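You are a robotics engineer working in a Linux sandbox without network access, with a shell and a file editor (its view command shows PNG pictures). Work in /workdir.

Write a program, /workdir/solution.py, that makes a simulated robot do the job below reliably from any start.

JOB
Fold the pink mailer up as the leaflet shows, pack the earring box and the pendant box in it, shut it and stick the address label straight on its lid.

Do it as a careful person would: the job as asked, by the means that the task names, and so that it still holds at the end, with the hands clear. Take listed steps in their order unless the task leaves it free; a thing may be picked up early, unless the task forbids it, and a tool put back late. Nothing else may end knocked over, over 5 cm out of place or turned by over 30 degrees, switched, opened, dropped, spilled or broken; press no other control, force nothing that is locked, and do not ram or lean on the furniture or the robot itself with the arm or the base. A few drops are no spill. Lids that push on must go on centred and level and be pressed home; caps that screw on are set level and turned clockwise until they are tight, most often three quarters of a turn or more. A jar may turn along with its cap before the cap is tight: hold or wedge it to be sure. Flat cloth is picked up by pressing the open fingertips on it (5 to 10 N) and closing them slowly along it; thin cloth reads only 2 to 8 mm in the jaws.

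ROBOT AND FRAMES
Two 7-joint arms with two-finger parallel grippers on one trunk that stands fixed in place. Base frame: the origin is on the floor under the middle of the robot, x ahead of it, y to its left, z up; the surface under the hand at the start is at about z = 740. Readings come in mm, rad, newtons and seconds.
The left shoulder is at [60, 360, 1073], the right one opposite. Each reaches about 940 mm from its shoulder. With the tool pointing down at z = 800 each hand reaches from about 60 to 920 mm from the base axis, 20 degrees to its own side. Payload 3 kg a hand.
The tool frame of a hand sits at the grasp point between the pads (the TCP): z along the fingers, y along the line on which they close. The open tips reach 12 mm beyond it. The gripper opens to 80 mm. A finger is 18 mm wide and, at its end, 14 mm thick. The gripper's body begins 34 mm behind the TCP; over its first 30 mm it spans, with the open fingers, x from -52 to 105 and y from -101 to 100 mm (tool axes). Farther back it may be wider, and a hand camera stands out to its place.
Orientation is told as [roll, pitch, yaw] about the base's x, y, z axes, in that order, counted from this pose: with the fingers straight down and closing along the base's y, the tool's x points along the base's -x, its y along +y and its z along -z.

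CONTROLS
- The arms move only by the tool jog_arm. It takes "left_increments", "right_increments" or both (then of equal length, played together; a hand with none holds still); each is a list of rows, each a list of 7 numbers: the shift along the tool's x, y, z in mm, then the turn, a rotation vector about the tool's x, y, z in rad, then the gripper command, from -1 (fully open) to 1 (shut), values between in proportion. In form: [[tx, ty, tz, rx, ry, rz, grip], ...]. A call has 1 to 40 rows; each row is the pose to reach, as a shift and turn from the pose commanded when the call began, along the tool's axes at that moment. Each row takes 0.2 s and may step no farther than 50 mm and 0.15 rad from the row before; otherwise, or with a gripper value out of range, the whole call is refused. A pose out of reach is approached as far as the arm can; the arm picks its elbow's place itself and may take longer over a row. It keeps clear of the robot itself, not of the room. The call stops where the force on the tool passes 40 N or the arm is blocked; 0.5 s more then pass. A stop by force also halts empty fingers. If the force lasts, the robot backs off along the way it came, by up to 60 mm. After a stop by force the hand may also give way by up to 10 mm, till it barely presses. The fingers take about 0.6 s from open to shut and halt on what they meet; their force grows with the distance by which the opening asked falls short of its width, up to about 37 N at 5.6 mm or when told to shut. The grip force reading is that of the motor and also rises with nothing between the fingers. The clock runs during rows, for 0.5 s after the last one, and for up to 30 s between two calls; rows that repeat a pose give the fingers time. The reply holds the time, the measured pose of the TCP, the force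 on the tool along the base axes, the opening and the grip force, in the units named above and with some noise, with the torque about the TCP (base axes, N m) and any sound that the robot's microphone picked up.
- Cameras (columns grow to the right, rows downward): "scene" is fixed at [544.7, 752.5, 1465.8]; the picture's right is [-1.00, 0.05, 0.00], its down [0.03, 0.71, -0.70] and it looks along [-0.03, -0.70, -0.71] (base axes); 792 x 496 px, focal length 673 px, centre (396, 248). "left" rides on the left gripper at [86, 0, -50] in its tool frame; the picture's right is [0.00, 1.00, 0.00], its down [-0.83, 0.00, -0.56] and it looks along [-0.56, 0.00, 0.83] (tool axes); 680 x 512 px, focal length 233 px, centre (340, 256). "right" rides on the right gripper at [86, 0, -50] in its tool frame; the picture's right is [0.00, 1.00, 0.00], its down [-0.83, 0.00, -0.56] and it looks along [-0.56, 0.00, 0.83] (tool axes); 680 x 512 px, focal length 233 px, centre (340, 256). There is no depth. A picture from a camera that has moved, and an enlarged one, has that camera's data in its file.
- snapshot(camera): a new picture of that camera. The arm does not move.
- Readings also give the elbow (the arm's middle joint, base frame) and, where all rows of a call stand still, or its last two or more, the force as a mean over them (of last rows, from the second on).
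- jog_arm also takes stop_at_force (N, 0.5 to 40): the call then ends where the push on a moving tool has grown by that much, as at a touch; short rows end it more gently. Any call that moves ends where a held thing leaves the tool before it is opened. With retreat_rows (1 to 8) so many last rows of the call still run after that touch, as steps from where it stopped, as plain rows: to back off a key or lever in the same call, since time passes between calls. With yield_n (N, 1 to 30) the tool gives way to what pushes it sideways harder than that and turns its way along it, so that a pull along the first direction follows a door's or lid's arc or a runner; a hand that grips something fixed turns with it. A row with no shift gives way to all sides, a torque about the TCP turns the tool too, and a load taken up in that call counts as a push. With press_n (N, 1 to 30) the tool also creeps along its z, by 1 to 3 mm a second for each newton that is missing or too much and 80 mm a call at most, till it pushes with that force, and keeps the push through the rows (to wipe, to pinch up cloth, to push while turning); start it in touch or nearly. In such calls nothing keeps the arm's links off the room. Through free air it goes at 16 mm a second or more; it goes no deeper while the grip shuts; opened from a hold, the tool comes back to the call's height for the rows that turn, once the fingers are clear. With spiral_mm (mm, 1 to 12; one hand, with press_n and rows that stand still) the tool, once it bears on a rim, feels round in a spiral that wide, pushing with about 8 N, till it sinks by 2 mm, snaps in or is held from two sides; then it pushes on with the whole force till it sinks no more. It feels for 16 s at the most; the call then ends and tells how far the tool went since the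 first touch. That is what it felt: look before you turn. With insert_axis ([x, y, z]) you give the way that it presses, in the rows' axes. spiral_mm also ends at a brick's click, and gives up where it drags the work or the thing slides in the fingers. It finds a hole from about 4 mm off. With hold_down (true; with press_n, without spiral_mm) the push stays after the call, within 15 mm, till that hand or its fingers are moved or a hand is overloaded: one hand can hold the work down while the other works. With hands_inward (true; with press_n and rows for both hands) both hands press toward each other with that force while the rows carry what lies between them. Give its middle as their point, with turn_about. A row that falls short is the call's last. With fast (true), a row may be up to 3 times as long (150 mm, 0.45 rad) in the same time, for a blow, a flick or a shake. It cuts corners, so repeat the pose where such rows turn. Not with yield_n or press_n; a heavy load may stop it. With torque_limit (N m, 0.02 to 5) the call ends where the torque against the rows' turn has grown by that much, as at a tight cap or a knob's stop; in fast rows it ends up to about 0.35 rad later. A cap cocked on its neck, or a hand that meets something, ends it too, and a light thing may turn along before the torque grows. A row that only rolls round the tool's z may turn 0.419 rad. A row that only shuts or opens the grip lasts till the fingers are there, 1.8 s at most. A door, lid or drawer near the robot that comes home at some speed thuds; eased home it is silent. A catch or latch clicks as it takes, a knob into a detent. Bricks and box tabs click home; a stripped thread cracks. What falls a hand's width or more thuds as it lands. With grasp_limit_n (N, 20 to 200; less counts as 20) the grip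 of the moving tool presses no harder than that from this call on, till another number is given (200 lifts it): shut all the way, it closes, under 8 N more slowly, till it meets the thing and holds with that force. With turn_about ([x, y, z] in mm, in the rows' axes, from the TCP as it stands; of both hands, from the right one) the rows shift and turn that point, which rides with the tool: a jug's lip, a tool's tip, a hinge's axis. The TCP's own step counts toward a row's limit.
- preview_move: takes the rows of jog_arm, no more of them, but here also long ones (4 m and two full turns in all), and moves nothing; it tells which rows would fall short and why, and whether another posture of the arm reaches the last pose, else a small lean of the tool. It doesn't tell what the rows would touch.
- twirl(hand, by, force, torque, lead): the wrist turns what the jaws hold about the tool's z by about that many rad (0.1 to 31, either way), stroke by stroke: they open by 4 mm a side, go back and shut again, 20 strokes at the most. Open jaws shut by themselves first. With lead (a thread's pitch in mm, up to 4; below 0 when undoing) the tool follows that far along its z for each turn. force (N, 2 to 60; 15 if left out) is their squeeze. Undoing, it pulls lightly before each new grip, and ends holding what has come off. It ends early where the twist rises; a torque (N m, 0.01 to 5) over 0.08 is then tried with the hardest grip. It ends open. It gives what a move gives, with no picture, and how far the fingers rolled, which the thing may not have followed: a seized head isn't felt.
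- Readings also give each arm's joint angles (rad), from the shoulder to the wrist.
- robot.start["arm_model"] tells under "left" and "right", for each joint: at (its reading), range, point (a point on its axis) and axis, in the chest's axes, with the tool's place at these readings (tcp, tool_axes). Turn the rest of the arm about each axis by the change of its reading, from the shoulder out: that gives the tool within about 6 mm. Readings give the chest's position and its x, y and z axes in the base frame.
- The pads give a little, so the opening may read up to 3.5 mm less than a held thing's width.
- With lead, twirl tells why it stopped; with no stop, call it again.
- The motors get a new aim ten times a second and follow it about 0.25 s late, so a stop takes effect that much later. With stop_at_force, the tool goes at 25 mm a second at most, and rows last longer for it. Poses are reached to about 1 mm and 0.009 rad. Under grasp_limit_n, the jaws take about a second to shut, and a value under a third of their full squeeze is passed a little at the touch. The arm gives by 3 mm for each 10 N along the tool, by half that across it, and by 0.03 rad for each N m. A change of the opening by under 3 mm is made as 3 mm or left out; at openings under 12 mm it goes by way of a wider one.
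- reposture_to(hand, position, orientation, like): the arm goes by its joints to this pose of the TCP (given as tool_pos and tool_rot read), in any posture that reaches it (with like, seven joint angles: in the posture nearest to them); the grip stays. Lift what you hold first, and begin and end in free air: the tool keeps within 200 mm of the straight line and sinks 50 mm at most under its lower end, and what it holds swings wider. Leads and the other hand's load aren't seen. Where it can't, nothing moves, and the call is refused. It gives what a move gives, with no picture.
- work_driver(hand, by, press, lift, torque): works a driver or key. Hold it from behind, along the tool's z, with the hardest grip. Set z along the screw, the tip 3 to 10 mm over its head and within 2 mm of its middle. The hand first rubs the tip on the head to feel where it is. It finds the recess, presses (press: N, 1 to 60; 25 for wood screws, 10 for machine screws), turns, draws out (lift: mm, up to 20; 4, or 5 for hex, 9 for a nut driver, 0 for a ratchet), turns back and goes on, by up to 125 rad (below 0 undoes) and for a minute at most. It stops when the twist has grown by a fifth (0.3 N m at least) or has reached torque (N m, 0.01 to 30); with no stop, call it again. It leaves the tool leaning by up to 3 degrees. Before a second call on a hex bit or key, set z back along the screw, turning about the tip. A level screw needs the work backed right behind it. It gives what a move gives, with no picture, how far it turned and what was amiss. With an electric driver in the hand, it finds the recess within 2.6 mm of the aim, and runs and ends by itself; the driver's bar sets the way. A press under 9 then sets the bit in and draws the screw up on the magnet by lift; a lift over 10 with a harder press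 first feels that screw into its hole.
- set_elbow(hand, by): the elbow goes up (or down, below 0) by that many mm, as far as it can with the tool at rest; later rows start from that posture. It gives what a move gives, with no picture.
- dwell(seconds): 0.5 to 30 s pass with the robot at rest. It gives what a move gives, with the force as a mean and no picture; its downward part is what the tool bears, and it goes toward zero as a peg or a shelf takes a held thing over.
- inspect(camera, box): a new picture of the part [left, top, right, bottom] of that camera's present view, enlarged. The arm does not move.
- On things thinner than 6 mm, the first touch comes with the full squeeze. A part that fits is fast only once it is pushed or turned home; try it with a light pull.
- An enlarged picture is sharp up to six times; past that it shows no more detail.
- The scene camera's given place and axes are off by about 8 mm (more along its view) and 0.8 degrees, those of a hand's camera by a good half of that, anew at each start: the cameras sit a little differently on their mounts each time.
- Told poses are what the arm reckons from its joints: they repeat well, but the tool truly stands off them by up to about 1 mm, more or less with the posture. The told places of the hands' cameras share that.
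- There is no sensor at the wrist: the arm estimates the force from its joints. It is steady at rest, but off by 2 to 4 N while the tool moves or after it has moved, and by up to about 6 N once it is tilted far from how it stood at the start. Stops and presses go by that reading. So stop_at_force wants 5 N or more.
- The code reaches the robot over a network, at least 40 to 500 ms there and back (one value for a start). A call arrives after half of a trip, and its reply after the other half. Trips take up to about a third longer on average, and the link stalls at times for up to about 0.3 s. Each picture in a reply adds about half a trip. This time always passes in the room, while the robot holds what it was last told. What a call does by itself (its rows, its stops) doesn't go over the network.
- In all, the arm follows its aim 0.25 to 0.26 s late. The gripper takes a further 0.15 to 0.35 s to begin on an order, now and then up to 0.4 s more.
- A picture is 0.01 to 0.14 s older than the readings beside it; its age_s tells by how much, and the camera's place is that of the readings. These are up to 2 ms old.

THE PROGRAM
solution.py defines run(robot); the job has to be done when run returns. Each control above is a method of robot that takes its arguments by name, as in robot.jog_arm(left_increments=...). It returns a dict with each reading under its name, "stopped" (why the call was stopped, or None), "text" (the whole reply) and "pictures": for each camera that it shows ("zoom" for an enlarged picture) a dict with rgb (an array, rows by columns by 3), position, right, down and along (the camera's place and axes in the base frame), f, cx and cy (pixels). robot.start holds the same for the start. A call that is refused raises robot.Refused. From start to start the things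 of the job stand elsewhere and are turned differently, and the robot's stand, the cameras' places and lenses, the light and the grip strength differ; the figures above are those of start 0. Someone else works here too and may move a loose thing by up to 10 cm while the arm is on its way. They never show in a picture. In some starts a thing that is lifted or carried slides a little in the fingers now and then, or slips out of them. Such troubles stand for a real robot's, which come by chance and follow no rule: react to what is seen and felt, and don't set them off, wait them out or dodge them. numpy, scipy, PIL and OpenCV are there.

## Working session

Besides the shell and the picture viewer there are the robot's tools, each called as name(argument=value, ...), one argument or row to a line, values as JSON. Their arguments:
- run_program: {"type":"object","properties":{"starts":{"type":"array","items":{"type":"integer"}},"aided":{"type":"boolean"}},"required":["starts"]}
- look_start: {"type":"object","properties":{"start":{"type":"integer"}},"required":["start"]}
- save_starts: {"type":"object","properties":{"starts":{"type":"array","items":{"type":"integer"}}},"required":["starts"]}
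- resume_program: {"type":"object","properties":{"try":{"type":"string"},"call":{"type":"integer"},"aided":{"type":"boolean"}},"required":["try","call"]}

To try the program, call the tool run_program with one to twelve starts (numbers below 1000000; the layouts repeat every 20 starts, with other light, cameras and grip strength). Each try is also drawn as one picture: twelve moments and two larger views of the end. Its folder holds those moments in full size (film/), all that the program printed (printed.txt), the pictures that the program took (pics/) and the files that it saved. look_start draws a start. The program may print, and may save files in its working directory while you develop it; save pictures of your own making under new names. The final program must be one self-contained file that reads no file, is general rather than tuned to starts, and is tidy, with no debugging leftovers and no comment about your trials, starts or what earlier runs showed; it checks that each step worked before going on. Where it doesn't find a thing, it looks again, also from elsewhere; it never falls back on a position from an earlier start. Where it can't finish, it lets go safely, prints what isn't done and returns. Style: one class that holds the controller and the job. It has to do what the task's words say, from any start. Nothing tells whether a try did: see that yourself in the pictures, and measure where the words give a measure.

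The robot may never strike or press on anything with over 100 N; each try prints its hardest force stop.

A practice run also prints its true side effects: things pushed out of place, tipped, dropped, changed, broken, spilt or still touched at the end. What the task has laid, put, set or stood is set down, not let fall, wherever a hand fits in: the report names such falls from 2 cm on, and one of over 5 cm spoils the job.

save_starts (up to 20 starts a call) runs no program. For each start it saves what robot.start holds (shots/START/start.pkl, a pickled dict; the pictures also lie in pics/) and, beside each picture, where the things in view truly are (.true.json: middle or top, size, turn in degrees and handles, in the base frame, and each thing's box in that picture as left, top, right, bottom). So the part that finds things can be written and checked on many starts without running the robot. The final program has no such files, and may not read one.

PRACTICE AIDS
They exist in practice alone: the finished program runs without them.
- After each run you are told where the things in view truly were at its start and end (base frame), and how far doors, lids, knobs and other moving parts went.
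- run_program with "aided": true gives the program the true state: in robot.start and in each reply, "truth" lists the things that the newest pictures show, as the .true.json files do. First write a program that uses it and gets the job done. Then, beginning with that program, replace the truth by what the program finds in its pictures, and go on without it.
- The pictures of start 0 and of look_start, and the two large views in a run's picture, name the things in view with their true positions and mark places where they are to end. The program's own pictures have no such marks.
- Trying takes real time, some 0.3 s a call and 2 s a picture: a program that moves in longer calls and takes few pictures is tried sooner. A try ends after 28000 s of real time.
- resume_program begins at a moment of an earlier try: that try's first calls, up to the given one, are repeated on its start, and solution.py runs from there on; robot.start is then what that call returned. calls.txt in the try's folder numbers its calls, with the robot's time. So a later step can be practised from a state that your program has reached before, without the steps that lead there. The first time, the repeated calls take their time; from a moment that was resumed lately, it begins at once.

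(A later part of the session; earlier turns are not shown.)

View /workdir/tmp/m.png

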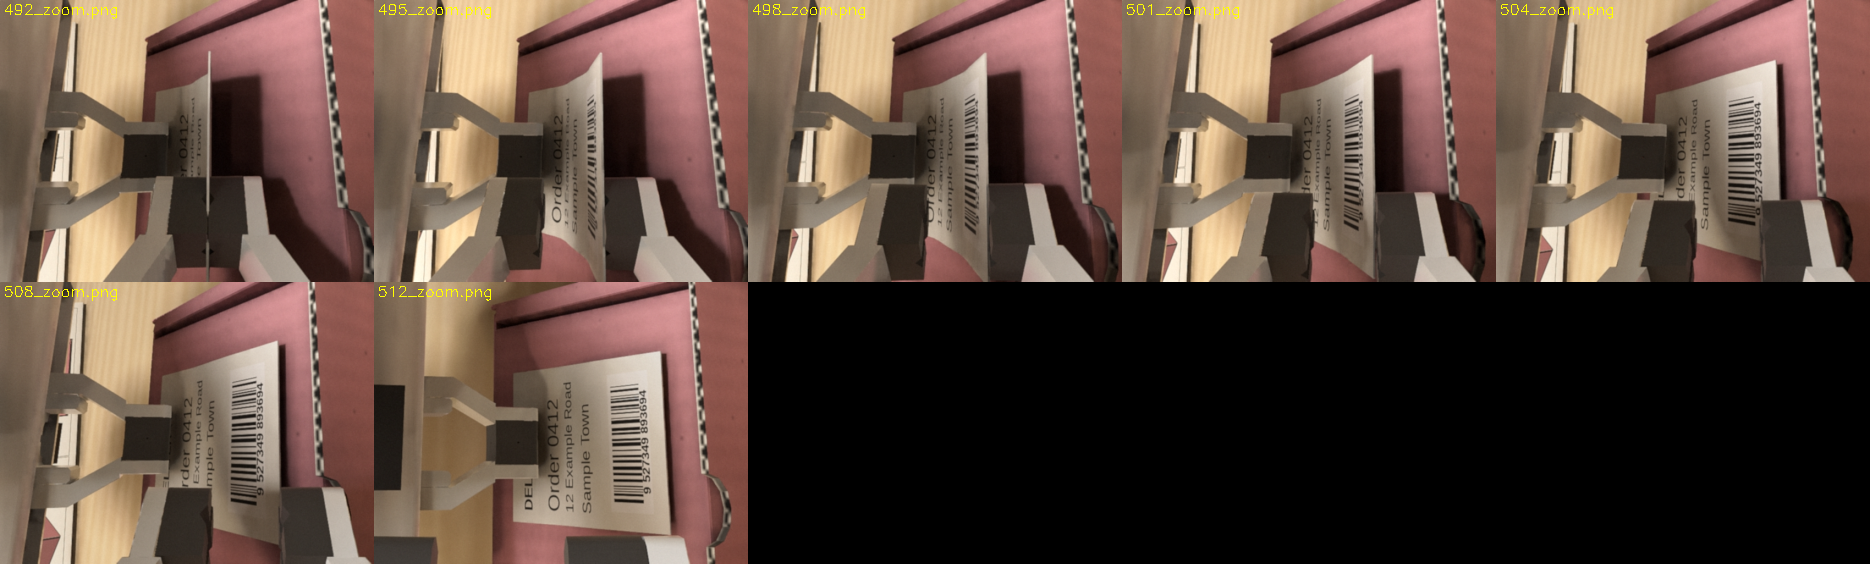

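```bash
cd /workdir && ls && cat /tmp/x.py && cat mk lg lg2
```

```text
base.py
geo.py
k
kin.py
lg
lg2
mk
pics
runs
shots
solution.py
start0
tmp
def run(robot):
    b=B(robot); b.frame(0,0,0); out=[]
    P={h:(b.ctip(h),b.cR(h)) for h in (L,Rr)}
    for h,sg in ((L,1),(Rr,-1)):
        o=Rr if h==L else L
        b.go(o,(480,-sg*330,270),R0,step=48,rs=.14)
        for p,R in (((450,sg*70,250),R0),((560,sg*130,230),rz(-sg*90)@R0),((640,sg*20,270),rz(-sg*30)@ry(30)@R0),((520,-sg*40,230),rz(sg*55)@R0)):
            b.go(h,p,R,step=48,rs=.14); b.dwell(.5,h); pic=b.snap(h); b.state()
            out.append(dict(h=h,pic={k:v for k,v in pic.items()},pos=b.last2[h+'_tool_pos'],rot=b.last2[h+'_tool_rot'],truth=dict(b.th)))
        b.go(h,(480,sg*330,270),R0,step=48,rs=.14); pic=b.snap(h); b.state()
        out.append(dict(h=h,pic=pic,pos=b.last2[h+'_tool_pos'],rot=b.last2[h+'_tool_rot'],truth=dict(b.th)))
    pickle.dump(out,open('views.pkl','wb'))
#!/usr/bin/env python3
import sys,pickle,glob
r=None
if len(sys.argv)>1: r=pickle.load(open(glob.glob(f'runs/{int(sys.argv[1]):03d}_*')[0]+'/hist.pkl','rb'))[int(sys.argv[2])]
open('solution.py','w').write(f'RESUME={r!r}\n'+open('base.py').read()+open('/tmp/x.py').read().replace('def run(','def run0(')+'\ndef run(robot):\n    try: run0(robot)\n    except Abort: pass\n')
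#!/bin/bash
d=$(ls -d /workdir/runs/*/ | sort | tail -1); echo $d; cat $d/log.txt | sed -e 's/M=\[\([0-9]*\)\.0, \(-*[0-9]*\)\.0, \([0-9]*\)\.0\],\(-*[0-9]*\)\.0/M=\1,\2,\3,\4/' -e 's/  */ /g' | cut -c1-${1:-220}
#!/bin/bash
# log without the box-wall angles
/workdir/lg 400 | sed -E 's/ (bw|fw|lfe|rfe|lbe|rbe|low|row|lwt|rwt|liw|riw)=[0-9-]+//g' | cut -c1-${1:-170}
```

```bash
cd /workdir && cat base.py
```

```text
import numpy as np, cv2, pickle
from scipy.spatial.transform import Rotation as Rot
np.set_printoptions(suppress=True,precision=1,linewidth=200)
R0=np.diag([-1.,1,-1])
def rpy2R(r): return Rot.from_euler('xyz',r).as_matrix()@R0
def R2rpy(R): return Rot.from_matrix(R@R0.T).as_euler('xyz')
def rz(a): return Rot.from_euler('z',a,degrees=True).as_matrix()
def ry(a): return Rot.from_euler('y',a,degrees=True).as_matrix()
def rx(a): return Rot.from_euler('x',a,degrees=True).as_matrix()
def V(*a): return np.array(a,float)
def ori(z,x):
    z=V(*z);z/=np.linalg.norm(z);x=V(*x);x-=z*(x@z);x/=np.linalg.norm(x)
    return np.c_[x,np.cross(z,x),z]
LOG=open("log.txt","w")
def print(*a): LOG.write(" ".join(map(str,a))+"\n"); LOG.flush()
L,Rr='left','right'
def split(h,R):
    c=np.cross((0,0,-1),R[:,2]); n=np.linalg.norm(c); w=c/n*np.arctan2(n,-R[2,2]) if n>1e-9 else c
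    T=Rot.from_rotvec(-w).as_matrix()@R@R0; y=np.arctan2(T[1,0],T[0,0]); lo=np.radians(-262 if h==L else -88)
    return np.r_[w,(y-lo)%(2*np.pi)+lo]
def join(q): return Rot.from_rotvec(q[:3]).as_matrix()@Rot.from_rotvec((0,0,q[3])).as_matrix()@R0
RG={Rr:[[-2.86,2.86],[-1.73,1.73],[-2.86,2.86],[0.1,3.04],[-2.86,2.86],[-0.576,3.12],[-3.65,2.08]]}; RG[L]=RG[Rr][:6]+[[-3.65,2.08]]
class Abort(Exception): pass
class Count:
    def __init__(s,r): s.r=r; s.n=0
    def __getattr__(s,k):
        def f(**kw):
            o=getattr(s.r,k)(**kw); s.n+=1; return o
        return f
class B:
    def __init__(s,robot):
        s.r=Count(robot); s.last=robot.start; s.hist={}
        s.cmd={h:s.meas(h) for h in(L,Rr)}
        s.grip={h:(1 if s.last[h+'_finger_gap']<10 else 1-s.last[h+'_finger_gap']/40) for h in(L,Rr)}
        for h in s.grip: s.grip[h]=max(-1,s.grip[h])
        s.O=V(0,0,0); s.M=np.eye(3); s.ang={}; s.th={}
        if RESUME:
            s.cmd,s.grip,s.O,s.M,s.ang,s.r.n=pickle.loads(bytes.fromhex(RESUME))
    def save(s):
        s.hist[s.r.n]=pickle.dumps((s.cmd,s.grip,s.O,s.M,s.ang,s.r.n)).hex(); pickle.dump(s.hist,open('hist.pkl','wb'))
    def meas(s,h): return np.array(s.last[h+'_tool_pos'],float),rpy2R(s.last[h+'_tool_rot'])
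    def frame(s,x,y,yaw): s.O=V(x,y,740); s.M=rz(yaw)
    def tip(s,h):
        p,R=s.meas(h); return s.M.T@(p+12*R[:,2]-s.O)
    def ctip(s,h):
        p,R=s.cmd[h]; return s.M.T@(p+12*R[:,2]-s.O)
    def cR(s,h): return s.M.T@s.cmd[h][1]
    def state(s):
        t=s.last.get('truth') or []
        if isinstance(t,dict): t=t['things']
        out=[]
        for x in t:
            s.th[x['name']]=x
            if 'now' in x:
                n=''.join(w[0] for w in x['name'].split()[2:]); s.ang[n]=x['now']
                if abs(x['now'])>0.5: out.append(f"{n}={x['now']:.0f}")
            elif x['name']=='pink mailer': out.append(f"M={x['centre']},{x['yaw']},{x['tilt']}")
        return ' '.join(sorted(out))
    def log(s,h,tag=''):
        o=s.last; g=L if h==Rr else Rr
        f=lambda k:(s.M.T@np.array(o[k+'_force'])).round().astype(int)
        s.state(); s.save()
        print(f"#{s.r.n} {o['time_s']:.0f} {tag} {h[0]}{s.ctip(h)} e{s.tip(h)-s.ctip(h)} F{f(h)} g{o[h+'_finger_gap']:.0f} oF{f(g)} q{min(min(q-a,c-q) for q,(a,c) in zip(o[h+'_joint angles'],RG[h])):.1f} {(o['stopped'] or '')[:60]} {s.state()}",*[l for l in o['text'].split('\n') if 'sound' in l or 'heard' in l or 'short' in l])
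    def path(s,h,pts,step=30,rs=0.1,grip=None,tag='',**kw):
        """pts: list of (tip, R) in the mailer frame"""
        if grip is not None: s.grip[h]=grip
        p0,Q0=s.cmd[h]; W=[]
        for p,R,*g in pts:
            if g: s.grip[h]=g[0]
            R=Q0 if R is None else s.M@R
            p=s.O+s.M@V(*p)-12*R[:,2]
            q0=split(h,Q0); w=split(h,R)-q0
            n=int(max(1,np.ceil(np.linalg.norm(p-p0)/step-1e-6),np.ceil(np.linalg.norm(w)/rs)))
            W+=[(p0+(p-p0)*k/n,join(q0+w*k/n),s.grip[h]) for k in range(1,n+1)]
            p0,Q0=p,R
        for i in range(0,len(W),40):
            p0,Q0=s.cmd[h]
            rows=[[*map(float,Q0.T@(p-p0)),*map(float,Rot.from_matrix(Q0.T@R).as_rotvec()),float(g)] for p,R,g in W[i:i+40]]
            o=s.last=s.r.jog_arm(**{h+'_increments':rows},**kw)
            s.cmd[h]=W[i:i+40][-1][:2]
            if o['stopped'] or 'press_n' in kw or 'short' in o['text']:
                s.cmd[h]=s.meas(h)
                if o['stopped']:
                    if 'force' in o['stopped']: s.cmd={k:s.meas(k) for k in(L,Rr)}
                    break
        s.log(h,tag)
        if (o['stopped'] and 'stop_at_force' not in kw) or 'out of reach' in o['text']: print(o['text'][:600]); s.snap(L); s.snap(Rr); s.snap('scene'); raise Abort
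        return o
    def both(s,pl,pr,grip=(None,None),tag='',**kw):
        """rows (tip,R) for both hands, one row each"""
        for h,g in zip((L,Rr),grip):
            if g is not None: s.grip[h]=g
        for i in range(0,len(pl),40):
            arg={}
            for h,pts in((L,pl),(Rr,pr)):
                p0,Q0=s.cmd[h]; rows=[]; Q=Q0
                for p,R in pts[i:i+40]:
                    Q=Q if R is None else s.M@R
                    p=s.O+s.M@V(*p)-12*Q[:,2]
                    rows.append([*map(float,Q0.T@(p-p0)),*map(float,Rot.from_matrix(Q0.T@Q).as_rotvec()),float(s.grip[h])])
                arg[h+'_increments']=rows; s.cmd[h]=(p,Q)
            o=s.last=s.r.jog_arm(**arg,**kw)
            if o['stopped'] or 'short' in o['text']:
                s.cmd={h:s.meas(h) for h in(L,Rr)}; break
        s.log(L,tag); s.log(Rr,tag); return o
    def go(s,h,p,R=None,**kw): return s.path(h,[(p,R)],**kw)
    def snap(s,c):
        s.last2=s.r.snapshot(camera=c); 
        if 'truth' in s.last2: s.last=dict(s.last,truth=s.last2['truth'])
        s.save(); return s.last2['pictures'][c]
    def dwell(s,t,h=Rr): s.last=s.r.dwell(seconds=t); s.log(h,'dwell')
DN=(0,0,-1)
UP=V(0,0,1)
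def tool(lean,cam):
    """lean: horizontal vector, length = degrees, the way the hand leans; cam: camera side"""
    l=V(*lean,0); a=np.linalg.norm(l)
    R=ori(DN,(*cam,0))
    return R if a==0 else Rot.from_rotvec(np.cross(UP,l/a)*np.radians(a)).as_matrix()@R
def sink(R):
    """how far the rounded tip reaches below its middle"""
    return 8.5*abs(R[2,0])
class Pad:
    """outer pad of an open hand; n = outward direction, cam = camera side, side = lean toward the camera"""
    def __init__(s,n,cam,side=0,lean=3.,gap=80):
        s.n=V(*n,0); c=V(*cam,0); s.grip=1-gap/40
        s.R=Rot.from_rotvec(np.cross(UP,s.n)*np.radians(lean)).as_matrix()@tool(c[:2]*side,cam)
        s.out=s.R[:,1]*np.sign(s.R[:,1]@s.n)*gap/2-UP*(sink(s.R)+14*np.sin(np.radians(lean)))
    def __call__(s,p): return V(*p)-s.out
def hold(b,h,p,R,grip=1,z=-3,top=3,hi=90):
    k=sink(R)+top-3
    b.go(h,(*p,hi+k),R,grip=grip); b.go(h,(*p,7+k)); b.go(h,(*p,z+k),step=1.5,tag='hold')
def catch(b,h,pad,hinge,r,pre=2.0,hi=90):
    H=V(*hinge,0); at=lambda d,z: pad(H+pad.n*d+UP*z)
    b.go(h,at(r+7,hi),pad.R,grip=pad.grip); b.go(h,at(r+7,5)); b.go(h,at(r+7,-.4),step=2)
    d=r-pre+.5
    for k in range(4):
        b.go(h,at(d,-.3),step=2)
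        e=(b.tip(h)-b.ctip(h))@pad.n
        if e>pre-.5: break
        d-=pre+.2-e
    return at,d
def arc(at,d,a0,a1,da=2.5,drop=0): return [(at(d*np.cos(a),d*np.sin(a)-drop),None) for a in np.radians(np.arange(a0,a1+.01,da))]
def roll(at,r,c,a0,a1,da=4):
    """no-slip stroke: edge on the pad c over the tip, past 90 the tip on the face"""
    out=[]
    for a in np.radians(np.linspace(a0,a1,int(np.ceil(abs(a1-a0)/da))+1)):
        q=V(np.cos(a),np.sin(a)); n=V(q[1],-q[0])*1.5
        p=(r*q-V(0,c) if a<np.pi/2 else (r-c)*q)+n+V(0,1.5)
        out.append((at(*p),None))
    return out

G=lambda gap: 1-gap/40
cosd=lambda a: np.cos(np.radians(a)); sind=lambda a: np.sin(np.radians(a))
def park(b,h):
    t=b.ctip(h); sg=-1 if h==L else 1
    b.path(h,[((t[0],t[1],max(t[2],150)),None),((sg*260,0,230),None)],step=45)

def retrue(b,h=L):
    """take the frame from the truth"""
    b.snap(h); b.state(); t=b.th['pink mailer']; b.frame(t['centre'][0],t['centre'][1],t['yaw'])

def drag(b,h,x,y,yaw,speed=5,z=-1.5,hi=90):
    R=tool((0,0),(0,-1))
    hold(b,h,(0,20),R,grip=-1,z=z,hi=hi)
    O0,a0=b.O.copy(),np.degrees(np.arctan2(b.M[1,0],b.M[0,0])); M0=b.M.copy()
    n=int(max(np.hypot(x-O0[0],y-O0[1])/speed,abs(yaw-a0)/speed*3))+1; pts=[]
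    for k in np.arange(1,n+1)/n:
        O=O0+(V(x,y,740)-O0)*k; M=rz(a0+(yaw-a0)*k)
        pts.append((M0.T@(O+M@V(0,20,z)-O0),M0.T@M@R))
    b.path(h,pts,tag='drag'); b.frame(x,y,yaw)
    b.go(h,(0,20,12),step=4)
def back(n,cam,lean=2,side=0):
    """closed hand whose finger's back meets an edge with outward normal n"""
    n=V(*n,0); R=Rot.from_rotvec(np.cross(UP,-n)*np.radians(lean)).as_matrix()@tool(V(*cam)*side,cam)
    return R,n*13+UP*(13*sind(lean)+sink(R))
def lift(b,h,H,n,r,cam,a1,c=2,pre=2,side=0,hi=50,split=0,relief=0,lean=2):
    R,off=back(n,cam,side=side,lean=lean); H=V(*H,0); n=V(*n,0); at=lambda d,z: H+n*d+UP*z+off+n*c*sind(lean)*(lean<0)
    z0=1.5-c
    b.go(h,at(r+6,hi),R,grip=1); b.go(h,at(r+6,5)); b.go(h,at(r+6,z0),step=2)
    d=r-pre
    for k in range(5):
        b.go(h,at(d,z0),step=2,tag='catch')
        e=(b.tip(h)-b.ctip(h))@n
        if e>pre-.6: break
        d-=max(1,pre-e)
    r0=d+e; print('edge at',r0)
    def pt(a):
        q=V(cosd(a),sind(a)); k=pre*max(0,1-a/50)-relief*min(a,90)/90
        p=((r0-k)*q-V(0,c) if a<90 else (r0-k-c)*q)+V(q[1],-q[0])*1.5+V(0,1.5)
        p[1]+=1.5*max(0,1-a/30)
        return at(*p),None
    pts=[pt(a) for a in np.r_[1.5,3,5,7.5,np.linspace(10,a1,int((a1-10)/3.5)+1)]]
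    for i in range(0,len(pts),split or 99):
        b.path(h,pts[i:i+(split or 99)],tag='lift')
        if split: b.snap(h)
    pt.r0=r0; return pt
def up(b,h,z=130):
    t=b.ctip(h); b.path(h,[((t[0],t[1],t[2]+8),None)],step=4); b.go(h,(t[0],t[1],max(z,t[2]+20)))
def earf(sg,fb,a,e):
    """hinge foot, up the hinge, along the ear; fb=-1 front, +1 back"""
    w=V(0,fb*cosd(a),sind(a)); n=V(0,-fb*sind(a),cosd(a))
    return V(sg*80,fb*54.4,1.5),w,V(sg,0,0)*cosd(e)+n*sind(e)
def airear(b,h,sg,a,e1,e0=0):
    def pose(e,w0=33,a=a):
        H,w,r=earf(sg,-1,a,e); return H+w*w0+r*30,ori(-w,r)
    b.path(h,[pose(e0,95)],grip=G(30)); b.path(h,[pose(e0)],step=12); b.path(h,[pose(e0)]*2,grip=1,tag='pinch')
    b.path(h,[pose(e,a=87) for e in np.linspace(e0,e1,int((e1-e0)/5)+1)],tag='turn'); b.snap(h); b.dwell(6,h)
    b.path(h,[pose(e,a=87) for e in np.linspace(e1,90,8)]); b.path(h,[pose(90,a=87)]*2,grip=G(30)); b.path(h,[pose(90,95,a=87)]); b.snap(h); b.log(h,'free')

def earpose(a,e,out=0,th=36,r0=32,w0=41):
    H,w,r=earf(1,1,a,e); d=w*cosd(th)+r*sind(th)
    return H+w*w0+r*r0+d*out,ori(-d,r)
def uv(a): return V(cosd(a),sind(a))
def rollpose(sg,al,ph,gap,c=12,lam=0,v=-8,fwd=5,ds=0,dz=0):
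    """inner finger on the inner wall; lam = outward lean"""
    be=al+ph; J=V(83,1.5)+61*uv(al)+6.7*uv(al+ph/2); q=uv(be); n=V(q[1],-q[0])*1.5
    upv=uv(90-lam); out=uv(-lam)
    if be<90-lam: pad=J+59.5*q+n-c*upv+14*out
    elif be<180-lam: pad=J+(59.5-c)*q+n+14*out
    else: pad=J+(45.5-c)*q+n
    m=pad+out*gap/2+V(ds,dz)
    R=ry(sg*lam)@rx(fwd)@tool((0,0),(0,-1))
    return V(sg*m[0],v,m[1]+sink(rx(fwd)@tool((0,0),(0,-1)))*(be>90)),R,G(gap)
def rollpath(sg,keys,**kw):
    out=[]
    for a,b in zip(keys,keys[1:]):
        n=int(np.ceil(max(abs(b[0]-a[0])*2+abs(b[1]-a[1]),abs(b[2]-a[2]))/7))
        for k in range(1,n+1):
            al,ph,gap=V(*a)+(V(*b)-V(*a))*k/n; out.append(rollpose(sg,al,ph,gap,**kw))
    return out
def slide(b,h,poses,x,y,yaw,**kw):
    """poses in the moving mailer frame while that frame goes to x,y,yaw"""
    O0,M0=b.O.copy(),b.M.copy(); a0=np.degrees(np.arctan2(M0[1,0],M0[0,0])); pts=[]
    for i,(p,R,*g) in enumerate(poses):
        k=(i+1)/len(poses); O=O0+(V(x,y,740)-O0)*k; M=rz(a0+(yaw-a0)*k)
        pts.append((M0.T@(O+M@V(*p)-O0),M0.T@M@R,*g))
    b.path(h,pts,**kw); b.frame(x,y,yaw)
def sidepose(sg,po,gap,lam,v=-10,fwd=6):
    """po = (s,z) of the outer pad's tip"""
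    m=V(*po)-uv(-lam)*gap/2
    return V(sg*m[0],v,m[1]),ry(sg*lam)@rx(fwd)@tool((0,0),(0,-1)),G(gap)
def wallpt(al,rho,off=1.5): return V(83,1.5)+rho*uv(al)+off*uv(al-90)
HN={-1:L,1:Rr}
def st_front(b,a1=156):
    hold(b,Rr,(85,26),tool((0,8),(0,-1)),grip=-1,z=-4.5,hi=30)
    pt=lift(b,L,(-52,-54.4),(0,-1),61,(-1,0),a1,c=10,side=0,lean=-6,pre=1)
    b.snap(L); b.dwell(7,L); b.path(L,[pt(a) for a in range(a1-5,69,-6)]); b.snap(L); up(b,L); up(b,Rr)
def st_fear(b,sg,e1=150):
    h,o=HN[sg],HN[-sg]; b.go(h,(sg*160,-54,130)); b.go(o,(-sg*60,165,130),tool((0,4),(0,-1))); retrue(b,h)
    hold(b,o,(-sg*60,168),tool((0,4),(0,-1)),grip=-1,z=-3,hi=100)
    a=b.ang['fw']
    def pose(e,w0=39,a=a):
        H,w,r=earf(sg,-1,a,e); return H+w*w0+r*40,ori(-w,r)
    b.path(h,[pose(0,95)],grip=G(30)); b.path(h,[pose(0)],step=12); b.path(h,[pose(0)]*2,grip=1,tag='pinch')
    b.path(h,[pose(e,a=87) for e in np.linspace(0,e1,int(e1/5.5)+1)],tag='turn'); b.snap(h); b.dwell(6,h)
    b.path(h,[pose(e,a=87) for e in np.linspace(e1,90,11)]); b.path(h,[pose(90,a=87)]*2,grip=G(30)); b.path(h,[pose(90,95,a=87)]); b.snap(h); b.log(h,'free')
    b.go(h,(sg*170,0,130),tool((0,0),(0,-1))); up(b,o)
def st_hold(b,sg):
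    b.go(HN[-sg],(-sg*115,26,130)); retrue(b,HN[sg]); hold(b,HN[-sg],(-sg*115,26),tool((0,4),(0,-1)),grip=-1,z=-4.5,hi=100)
def st_bear(b,sg,a1=150):
    h=HN[sg]
    pt=lift(b,h,(sg*80,83),(sg,0),50,(0,-1),46,hi=80,relief=2); b.snap(h); b.log(h); b.dwell(1,h)
    r=pt.r0; R,off=back((sg,0),(0,-1)); at=lambda d,z:(V(sg*(80+d),83,z)+off,None)
    b.path(h,[at(r+4,30),at(r+4,8)],step=10); b.snap(h); b.log(h,'rest')
    def p2(a,c=11):
        q=uv(a); return at(*((r*q-V(0,c) if a<90 else (r-c)*q)+V(q[1],-q[0])*1.5+V(0,1.5)))
    b.path(h,[p2(a) for a in np.linspace(20,a1,30)],tag='ear'); b.snap(h); b.dwell(6,h)
    b.path(h,[p2(a) for a in range(a1-5,69,-8)]); up(b,h,100); b.snap(h); b.log(h,'free')
def st_curl(b,sg):
    h=HN[sg]
    pt=lift(b,h,(sg*147.3,0),(sg,0),63,(0,-1),66,hi=80,relief=3); b.dwell(4,h)
    b.go(h,b.ctip(h)+V(sg*45,0,10),step=8); up(b,h,90); b.snap(h); b.log(h)
def st_hook(b,sg,end=9):
    h=HN[sg]; kw=dict(v=-12,fwd=6)
    p,R,g=rollpose(sg,0,28,70,ds=8,**kw)
    b.go(h,p+V(0,0,70),R,grip=g); b.go(h,p); b.go(h,rollpose(sg,0,28,70,**kw)[0],step=2,tag='touch')
    K=[(0,28,70),(20,35,70),(45,45,70),(70,55,70),(90,65,70),(90,90,70),(90,110,60),(90,130,45),(90,150,30)][:end]
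    b.path(h,rollpath(sg,K[:5],**kw)); b.snap(h); b.log(h)
    for i in range(4,len(K)-1):
        b.path(h,rollpath(sg,K[i:i+2],**kw),tag=str(K[i+1])); b.snap(h); b.log(h)
    return K,kw
def st_unhook(b,sg,K,kw):
    h=HN[sg]; b.dwell(6,h); b.path(h,rollpath(sg,K[:2:-1],**kw)); up(b,h,170); b.snap(h); b.log(h)
def st_raise(b):
    up(b,Rr); b.go(L,(-260,-40,180)); retrue(b,Rr)
    e=b.ang['rbe']; ep=lambda a,e,out=0: earpose(a,e,out,th=32,r0=36,w0=42)
    b.path(Rr,[((160,120,130),None),ep(0,e,60)],grip=G(30)); b.path(Rr,[ep(0,e)],step=12); b.path(Rr,[ep(0,e)]*2,grip=1,tag='pinch')
    P=lambda A:[ep(a,np.interp(a,[0,30,72,90],[e,e,48,48])) for a in A]
    slide(b,Rr,P(np.linspace(2,45,22)),500,30,-82,tag='raise')
    b.path(Rr,P(np.linspace(47,90,17)),tag='raise'); b.snap(L); b.log(Rr)
def st_push(b,sg=-1,lam=24):
    h=HN[sg]; ph1=lambda al: wallpt(al,62)-8*uv(90-lam) if al<90-lam else wallpt(al,54)
    S=lambda po,gap,l: sidepose(sg,po,gap,l)
    p,R,g=S(ph1(50)+V(10,0),80,lam)
    b.go(h,p+V(sg*20,0,70),R,grip=g); b.go(h,p+V(sg*3,0,10)); b.go(h,p,step=4)
    b.path(h,[S(ph1(a),80,lam) for a in np.linspace(48,90,15)],tag='ph1'); b.snap(h); b.log(h)
    K=[(54,80,lam),(54,52,lam),(46,48,lam-5),(36,44,10),(30,34,4),(27,22,0)]
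    for k0,k1 in zip(K,K[1:]):
        b.path(h,[S(wallpt(90,r),gap,l) for r,gap,l in np.linspace(k0,k1,6)[1:]],tag=str(k1)); b.snap(h); b.log(h)
def sweep(H,e1,e2,a,r,R,half=14):
    """closed fingertip on the outer face of a flap at angle a; H on the hinge, e1 flat direction, e2 fold direction"""
    q=V(*e1)*cosd(a)+V(*e2)*sind(a); n=V(*e1)*sind(a)-V(*e2)*cosd(a)
    return V(*H)+q*r+n*(1.5+9*abs(R[:,0]@n)+half*abs(R[:,1]@n)),R
def wingpose(sg,f,z=122,r=36,cam=-1,p0=-15,p1=25):
    tilt=np.interp(f,[0,90,160],[55,47,26])
    psi=np.interp(f,[0,160],[p0,p1]); d=V(sg*cosd(psi)*cosd(tilt),-sind(psi)*cosd(tilt),sind(tilt))
    return sweep((sg*73,55,z),(sg,0,0),(0,-1,0),f,r,ori(-d,(0,0,cam)))
def tuckpose(a,u=35):
    return sweep((u,55,168),(0,0,1),(0,-1,0),a,np.interp(a,[0,90,130],[36,36,44]),tool((8,0),(1,0)))
def corner(out=0,t=55):
    d=V(-sind(t),0,cosd(t)); return V(-60,55,146)+d*out,ori(-d,(-1,0,0))
def straddle(th,a=114,gap=43,lean=None,u=0):
    half=(180-a)/2; C=V(u,55-105*sind(th),63+105*cosd(th)); l=th-half
    d=V(0,-sind(l),cosd(l)); h=(gap/2)/np.tan(np.radians(half))-1.5/sind(half)
    return C-d*h,ori(-d,(1,0,0))

def st_pack(b,name,u,v=2):
    D=tool((0,0),(0,-1)); h=L
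    O,M=b.O.copy(),b.M.copy(); t=b.th[name]; b.frame(t['centre'][0],t['centre'][1],t['yaw']); w=t['size'][0]
    b.go(h,(0,-4,150),D,grip=G(w+22)); b.go(h,(0,-4,40)); b.go(h,(0,-4,18),step=8)
    b.path(h,[(b.ctip(h),None)]*2,grip=1,grasp_limit_n=20,tag='grasp'); b.go(h,(0,-4,30),step=4); b.go(h,(0,-4,130)); b.snap(h); b.log(h)
    g=b.last[h+'_finger_gap']; b.O,b.M=O,M
    b.path(h,[((-260,-50,130),D),((u,v-50,110),D)]); b.go(h,(u,v-4,100),D,step=10); b.go(h,(u,v-4,35),step=10); b.go(h,(u,v-4,22),step=3,tag='in'); b.snap(h)
    b.path(h,[(b.ctip(h),None)]*3,grip=G(w+3),grasp_limit_n=200,tag='open'); b.snap(h); b.go(h,(u,v-4,110),step=15); b.go(h,(u-20,v-50,130)); b.snap(h); b.log(h); b.go(h,(-260,-50,150))
    print(b.th[name]['centre'],b.M.T@(V(*b.th[name]['centre'])-b.O),b.th[name]['yaw'],b.th[name]['tilt'])
def tpinch(a,be=0,out=0,u=20,r=36,sg=1,cam=1):
    q=V(0,-sind(a),cosd(a)); d=q*cosd(be)+V(sg*sind(be),0,0)
    return V(u,55,168)+q*r+d*out,ori(-d,V(sg*cam,0,0)*cosd(be)-q*cam*sind(be))
def lidpose(th,a,lean,rear=False,gap=44,u=0,r=36):
    """open hand over the lid's corner; the front finger on the tuck, or the rear one on the lid"""
    q=lambda x:V(0,-sind(x),cosd(x)); H=V(u,54.6,63); C=H+105*q(th); R=ori(-q(lean),(1,0,0)); y=q(lean+90)
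    if rear: return C-r*q(th)+1.5*q(th-90)+y*gap/2,R
    b=th+a; p=C+1.5*q(b-90)
    if b-lean<90: return p+(r+14)*q(b)-y*(14+gap/2),R
    return p+r*q(b)-y*gap/2,R
def st_wing(b,sg,f1=162):
    h=HN[sg]; p,R=wingpose(sg,0)
    b.path(h,[(p+V(sg*60,20,80),R),(p+V(0,12,0),R)],grip=1); b.path(h,[wingpose(sg,0)],step=3)
    for A in (range(5,91,5),np.linspace(95,f1,14)):
        b.path(h,[wingpose(sg,a) for a in A],tag='wing'); b.snap(h); b.log(h)
    b.dwell(6,h); b.path(h,[wingpose(sg,a) for a in range(150,70,-10)]); b.go(h,b.ctip(h)+V(sg*90,0,60)); b.snap(h); b.log(h,'free')
def st_shut(b,a0=55):
    h=Rr; p,R=lidpose(0,a0-10,0)
    b.path(h,[(p+V(0,0,40),R),(p,R)],grip=G(44),step=20)
    def run(P,tag): b.path(h,P,tag=tag); b.snap(L); b.log(h)
    run([lidpose(np.interp(a,[60,80],[0,6]),a,0) for a in np.linspace(a0-7,90,14)],'a90')
    run([lidpose(6,a,l) for a,l in np.linspace((90,0),(115,-27),10)[1:]],'a115')
    for t0,t1 in ((6,30),(30,50),(50,60),(60,68)):
        run([lidpose(t,115,t-33) for t in np.arange(t0+2,t1+.1,2)],f'th{t1}')
    run([lidpose(t,115,l,rear=True) for t,l in np.linspace((68,35),(72,0),10)],'swap')
    run([lidpose(t,115,0,rear=True) for t in np.linspace(72,91,14)],'home')
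    b.dwell(3); up(b,h,120); b.snap(L); b.log(h,'free')
def lab(tau,be,p,out=0):
    q=V(0,-cosd(tau),sind(tau)); d=q*cosd(be)+V(sind(be),0,0)
    return V(*p)+d*out,ori(-d,-np.sign(be)*(V(cosd(be),0,0)-q*sind(be)))
def zoom(b,cam,P,w):
    pic=b.snap(cam); d=V(*P)-pic['position']; z=d@pic['along']; x=pic['cx']+pic['f']*(d@pic['right'])/z; y=pic['cy']+pic['f']*(d@pic['down'])/z; k=pic['f']*w/z
    H,W=pic['rgb'].shape[:2]; b.r.inspect(camera=cam,box=[int(max(0,x-k)),int(max(0,y-k*.75)),int(min(W,x+k)),int(min(H,y+k*.75))]); b.save()
```

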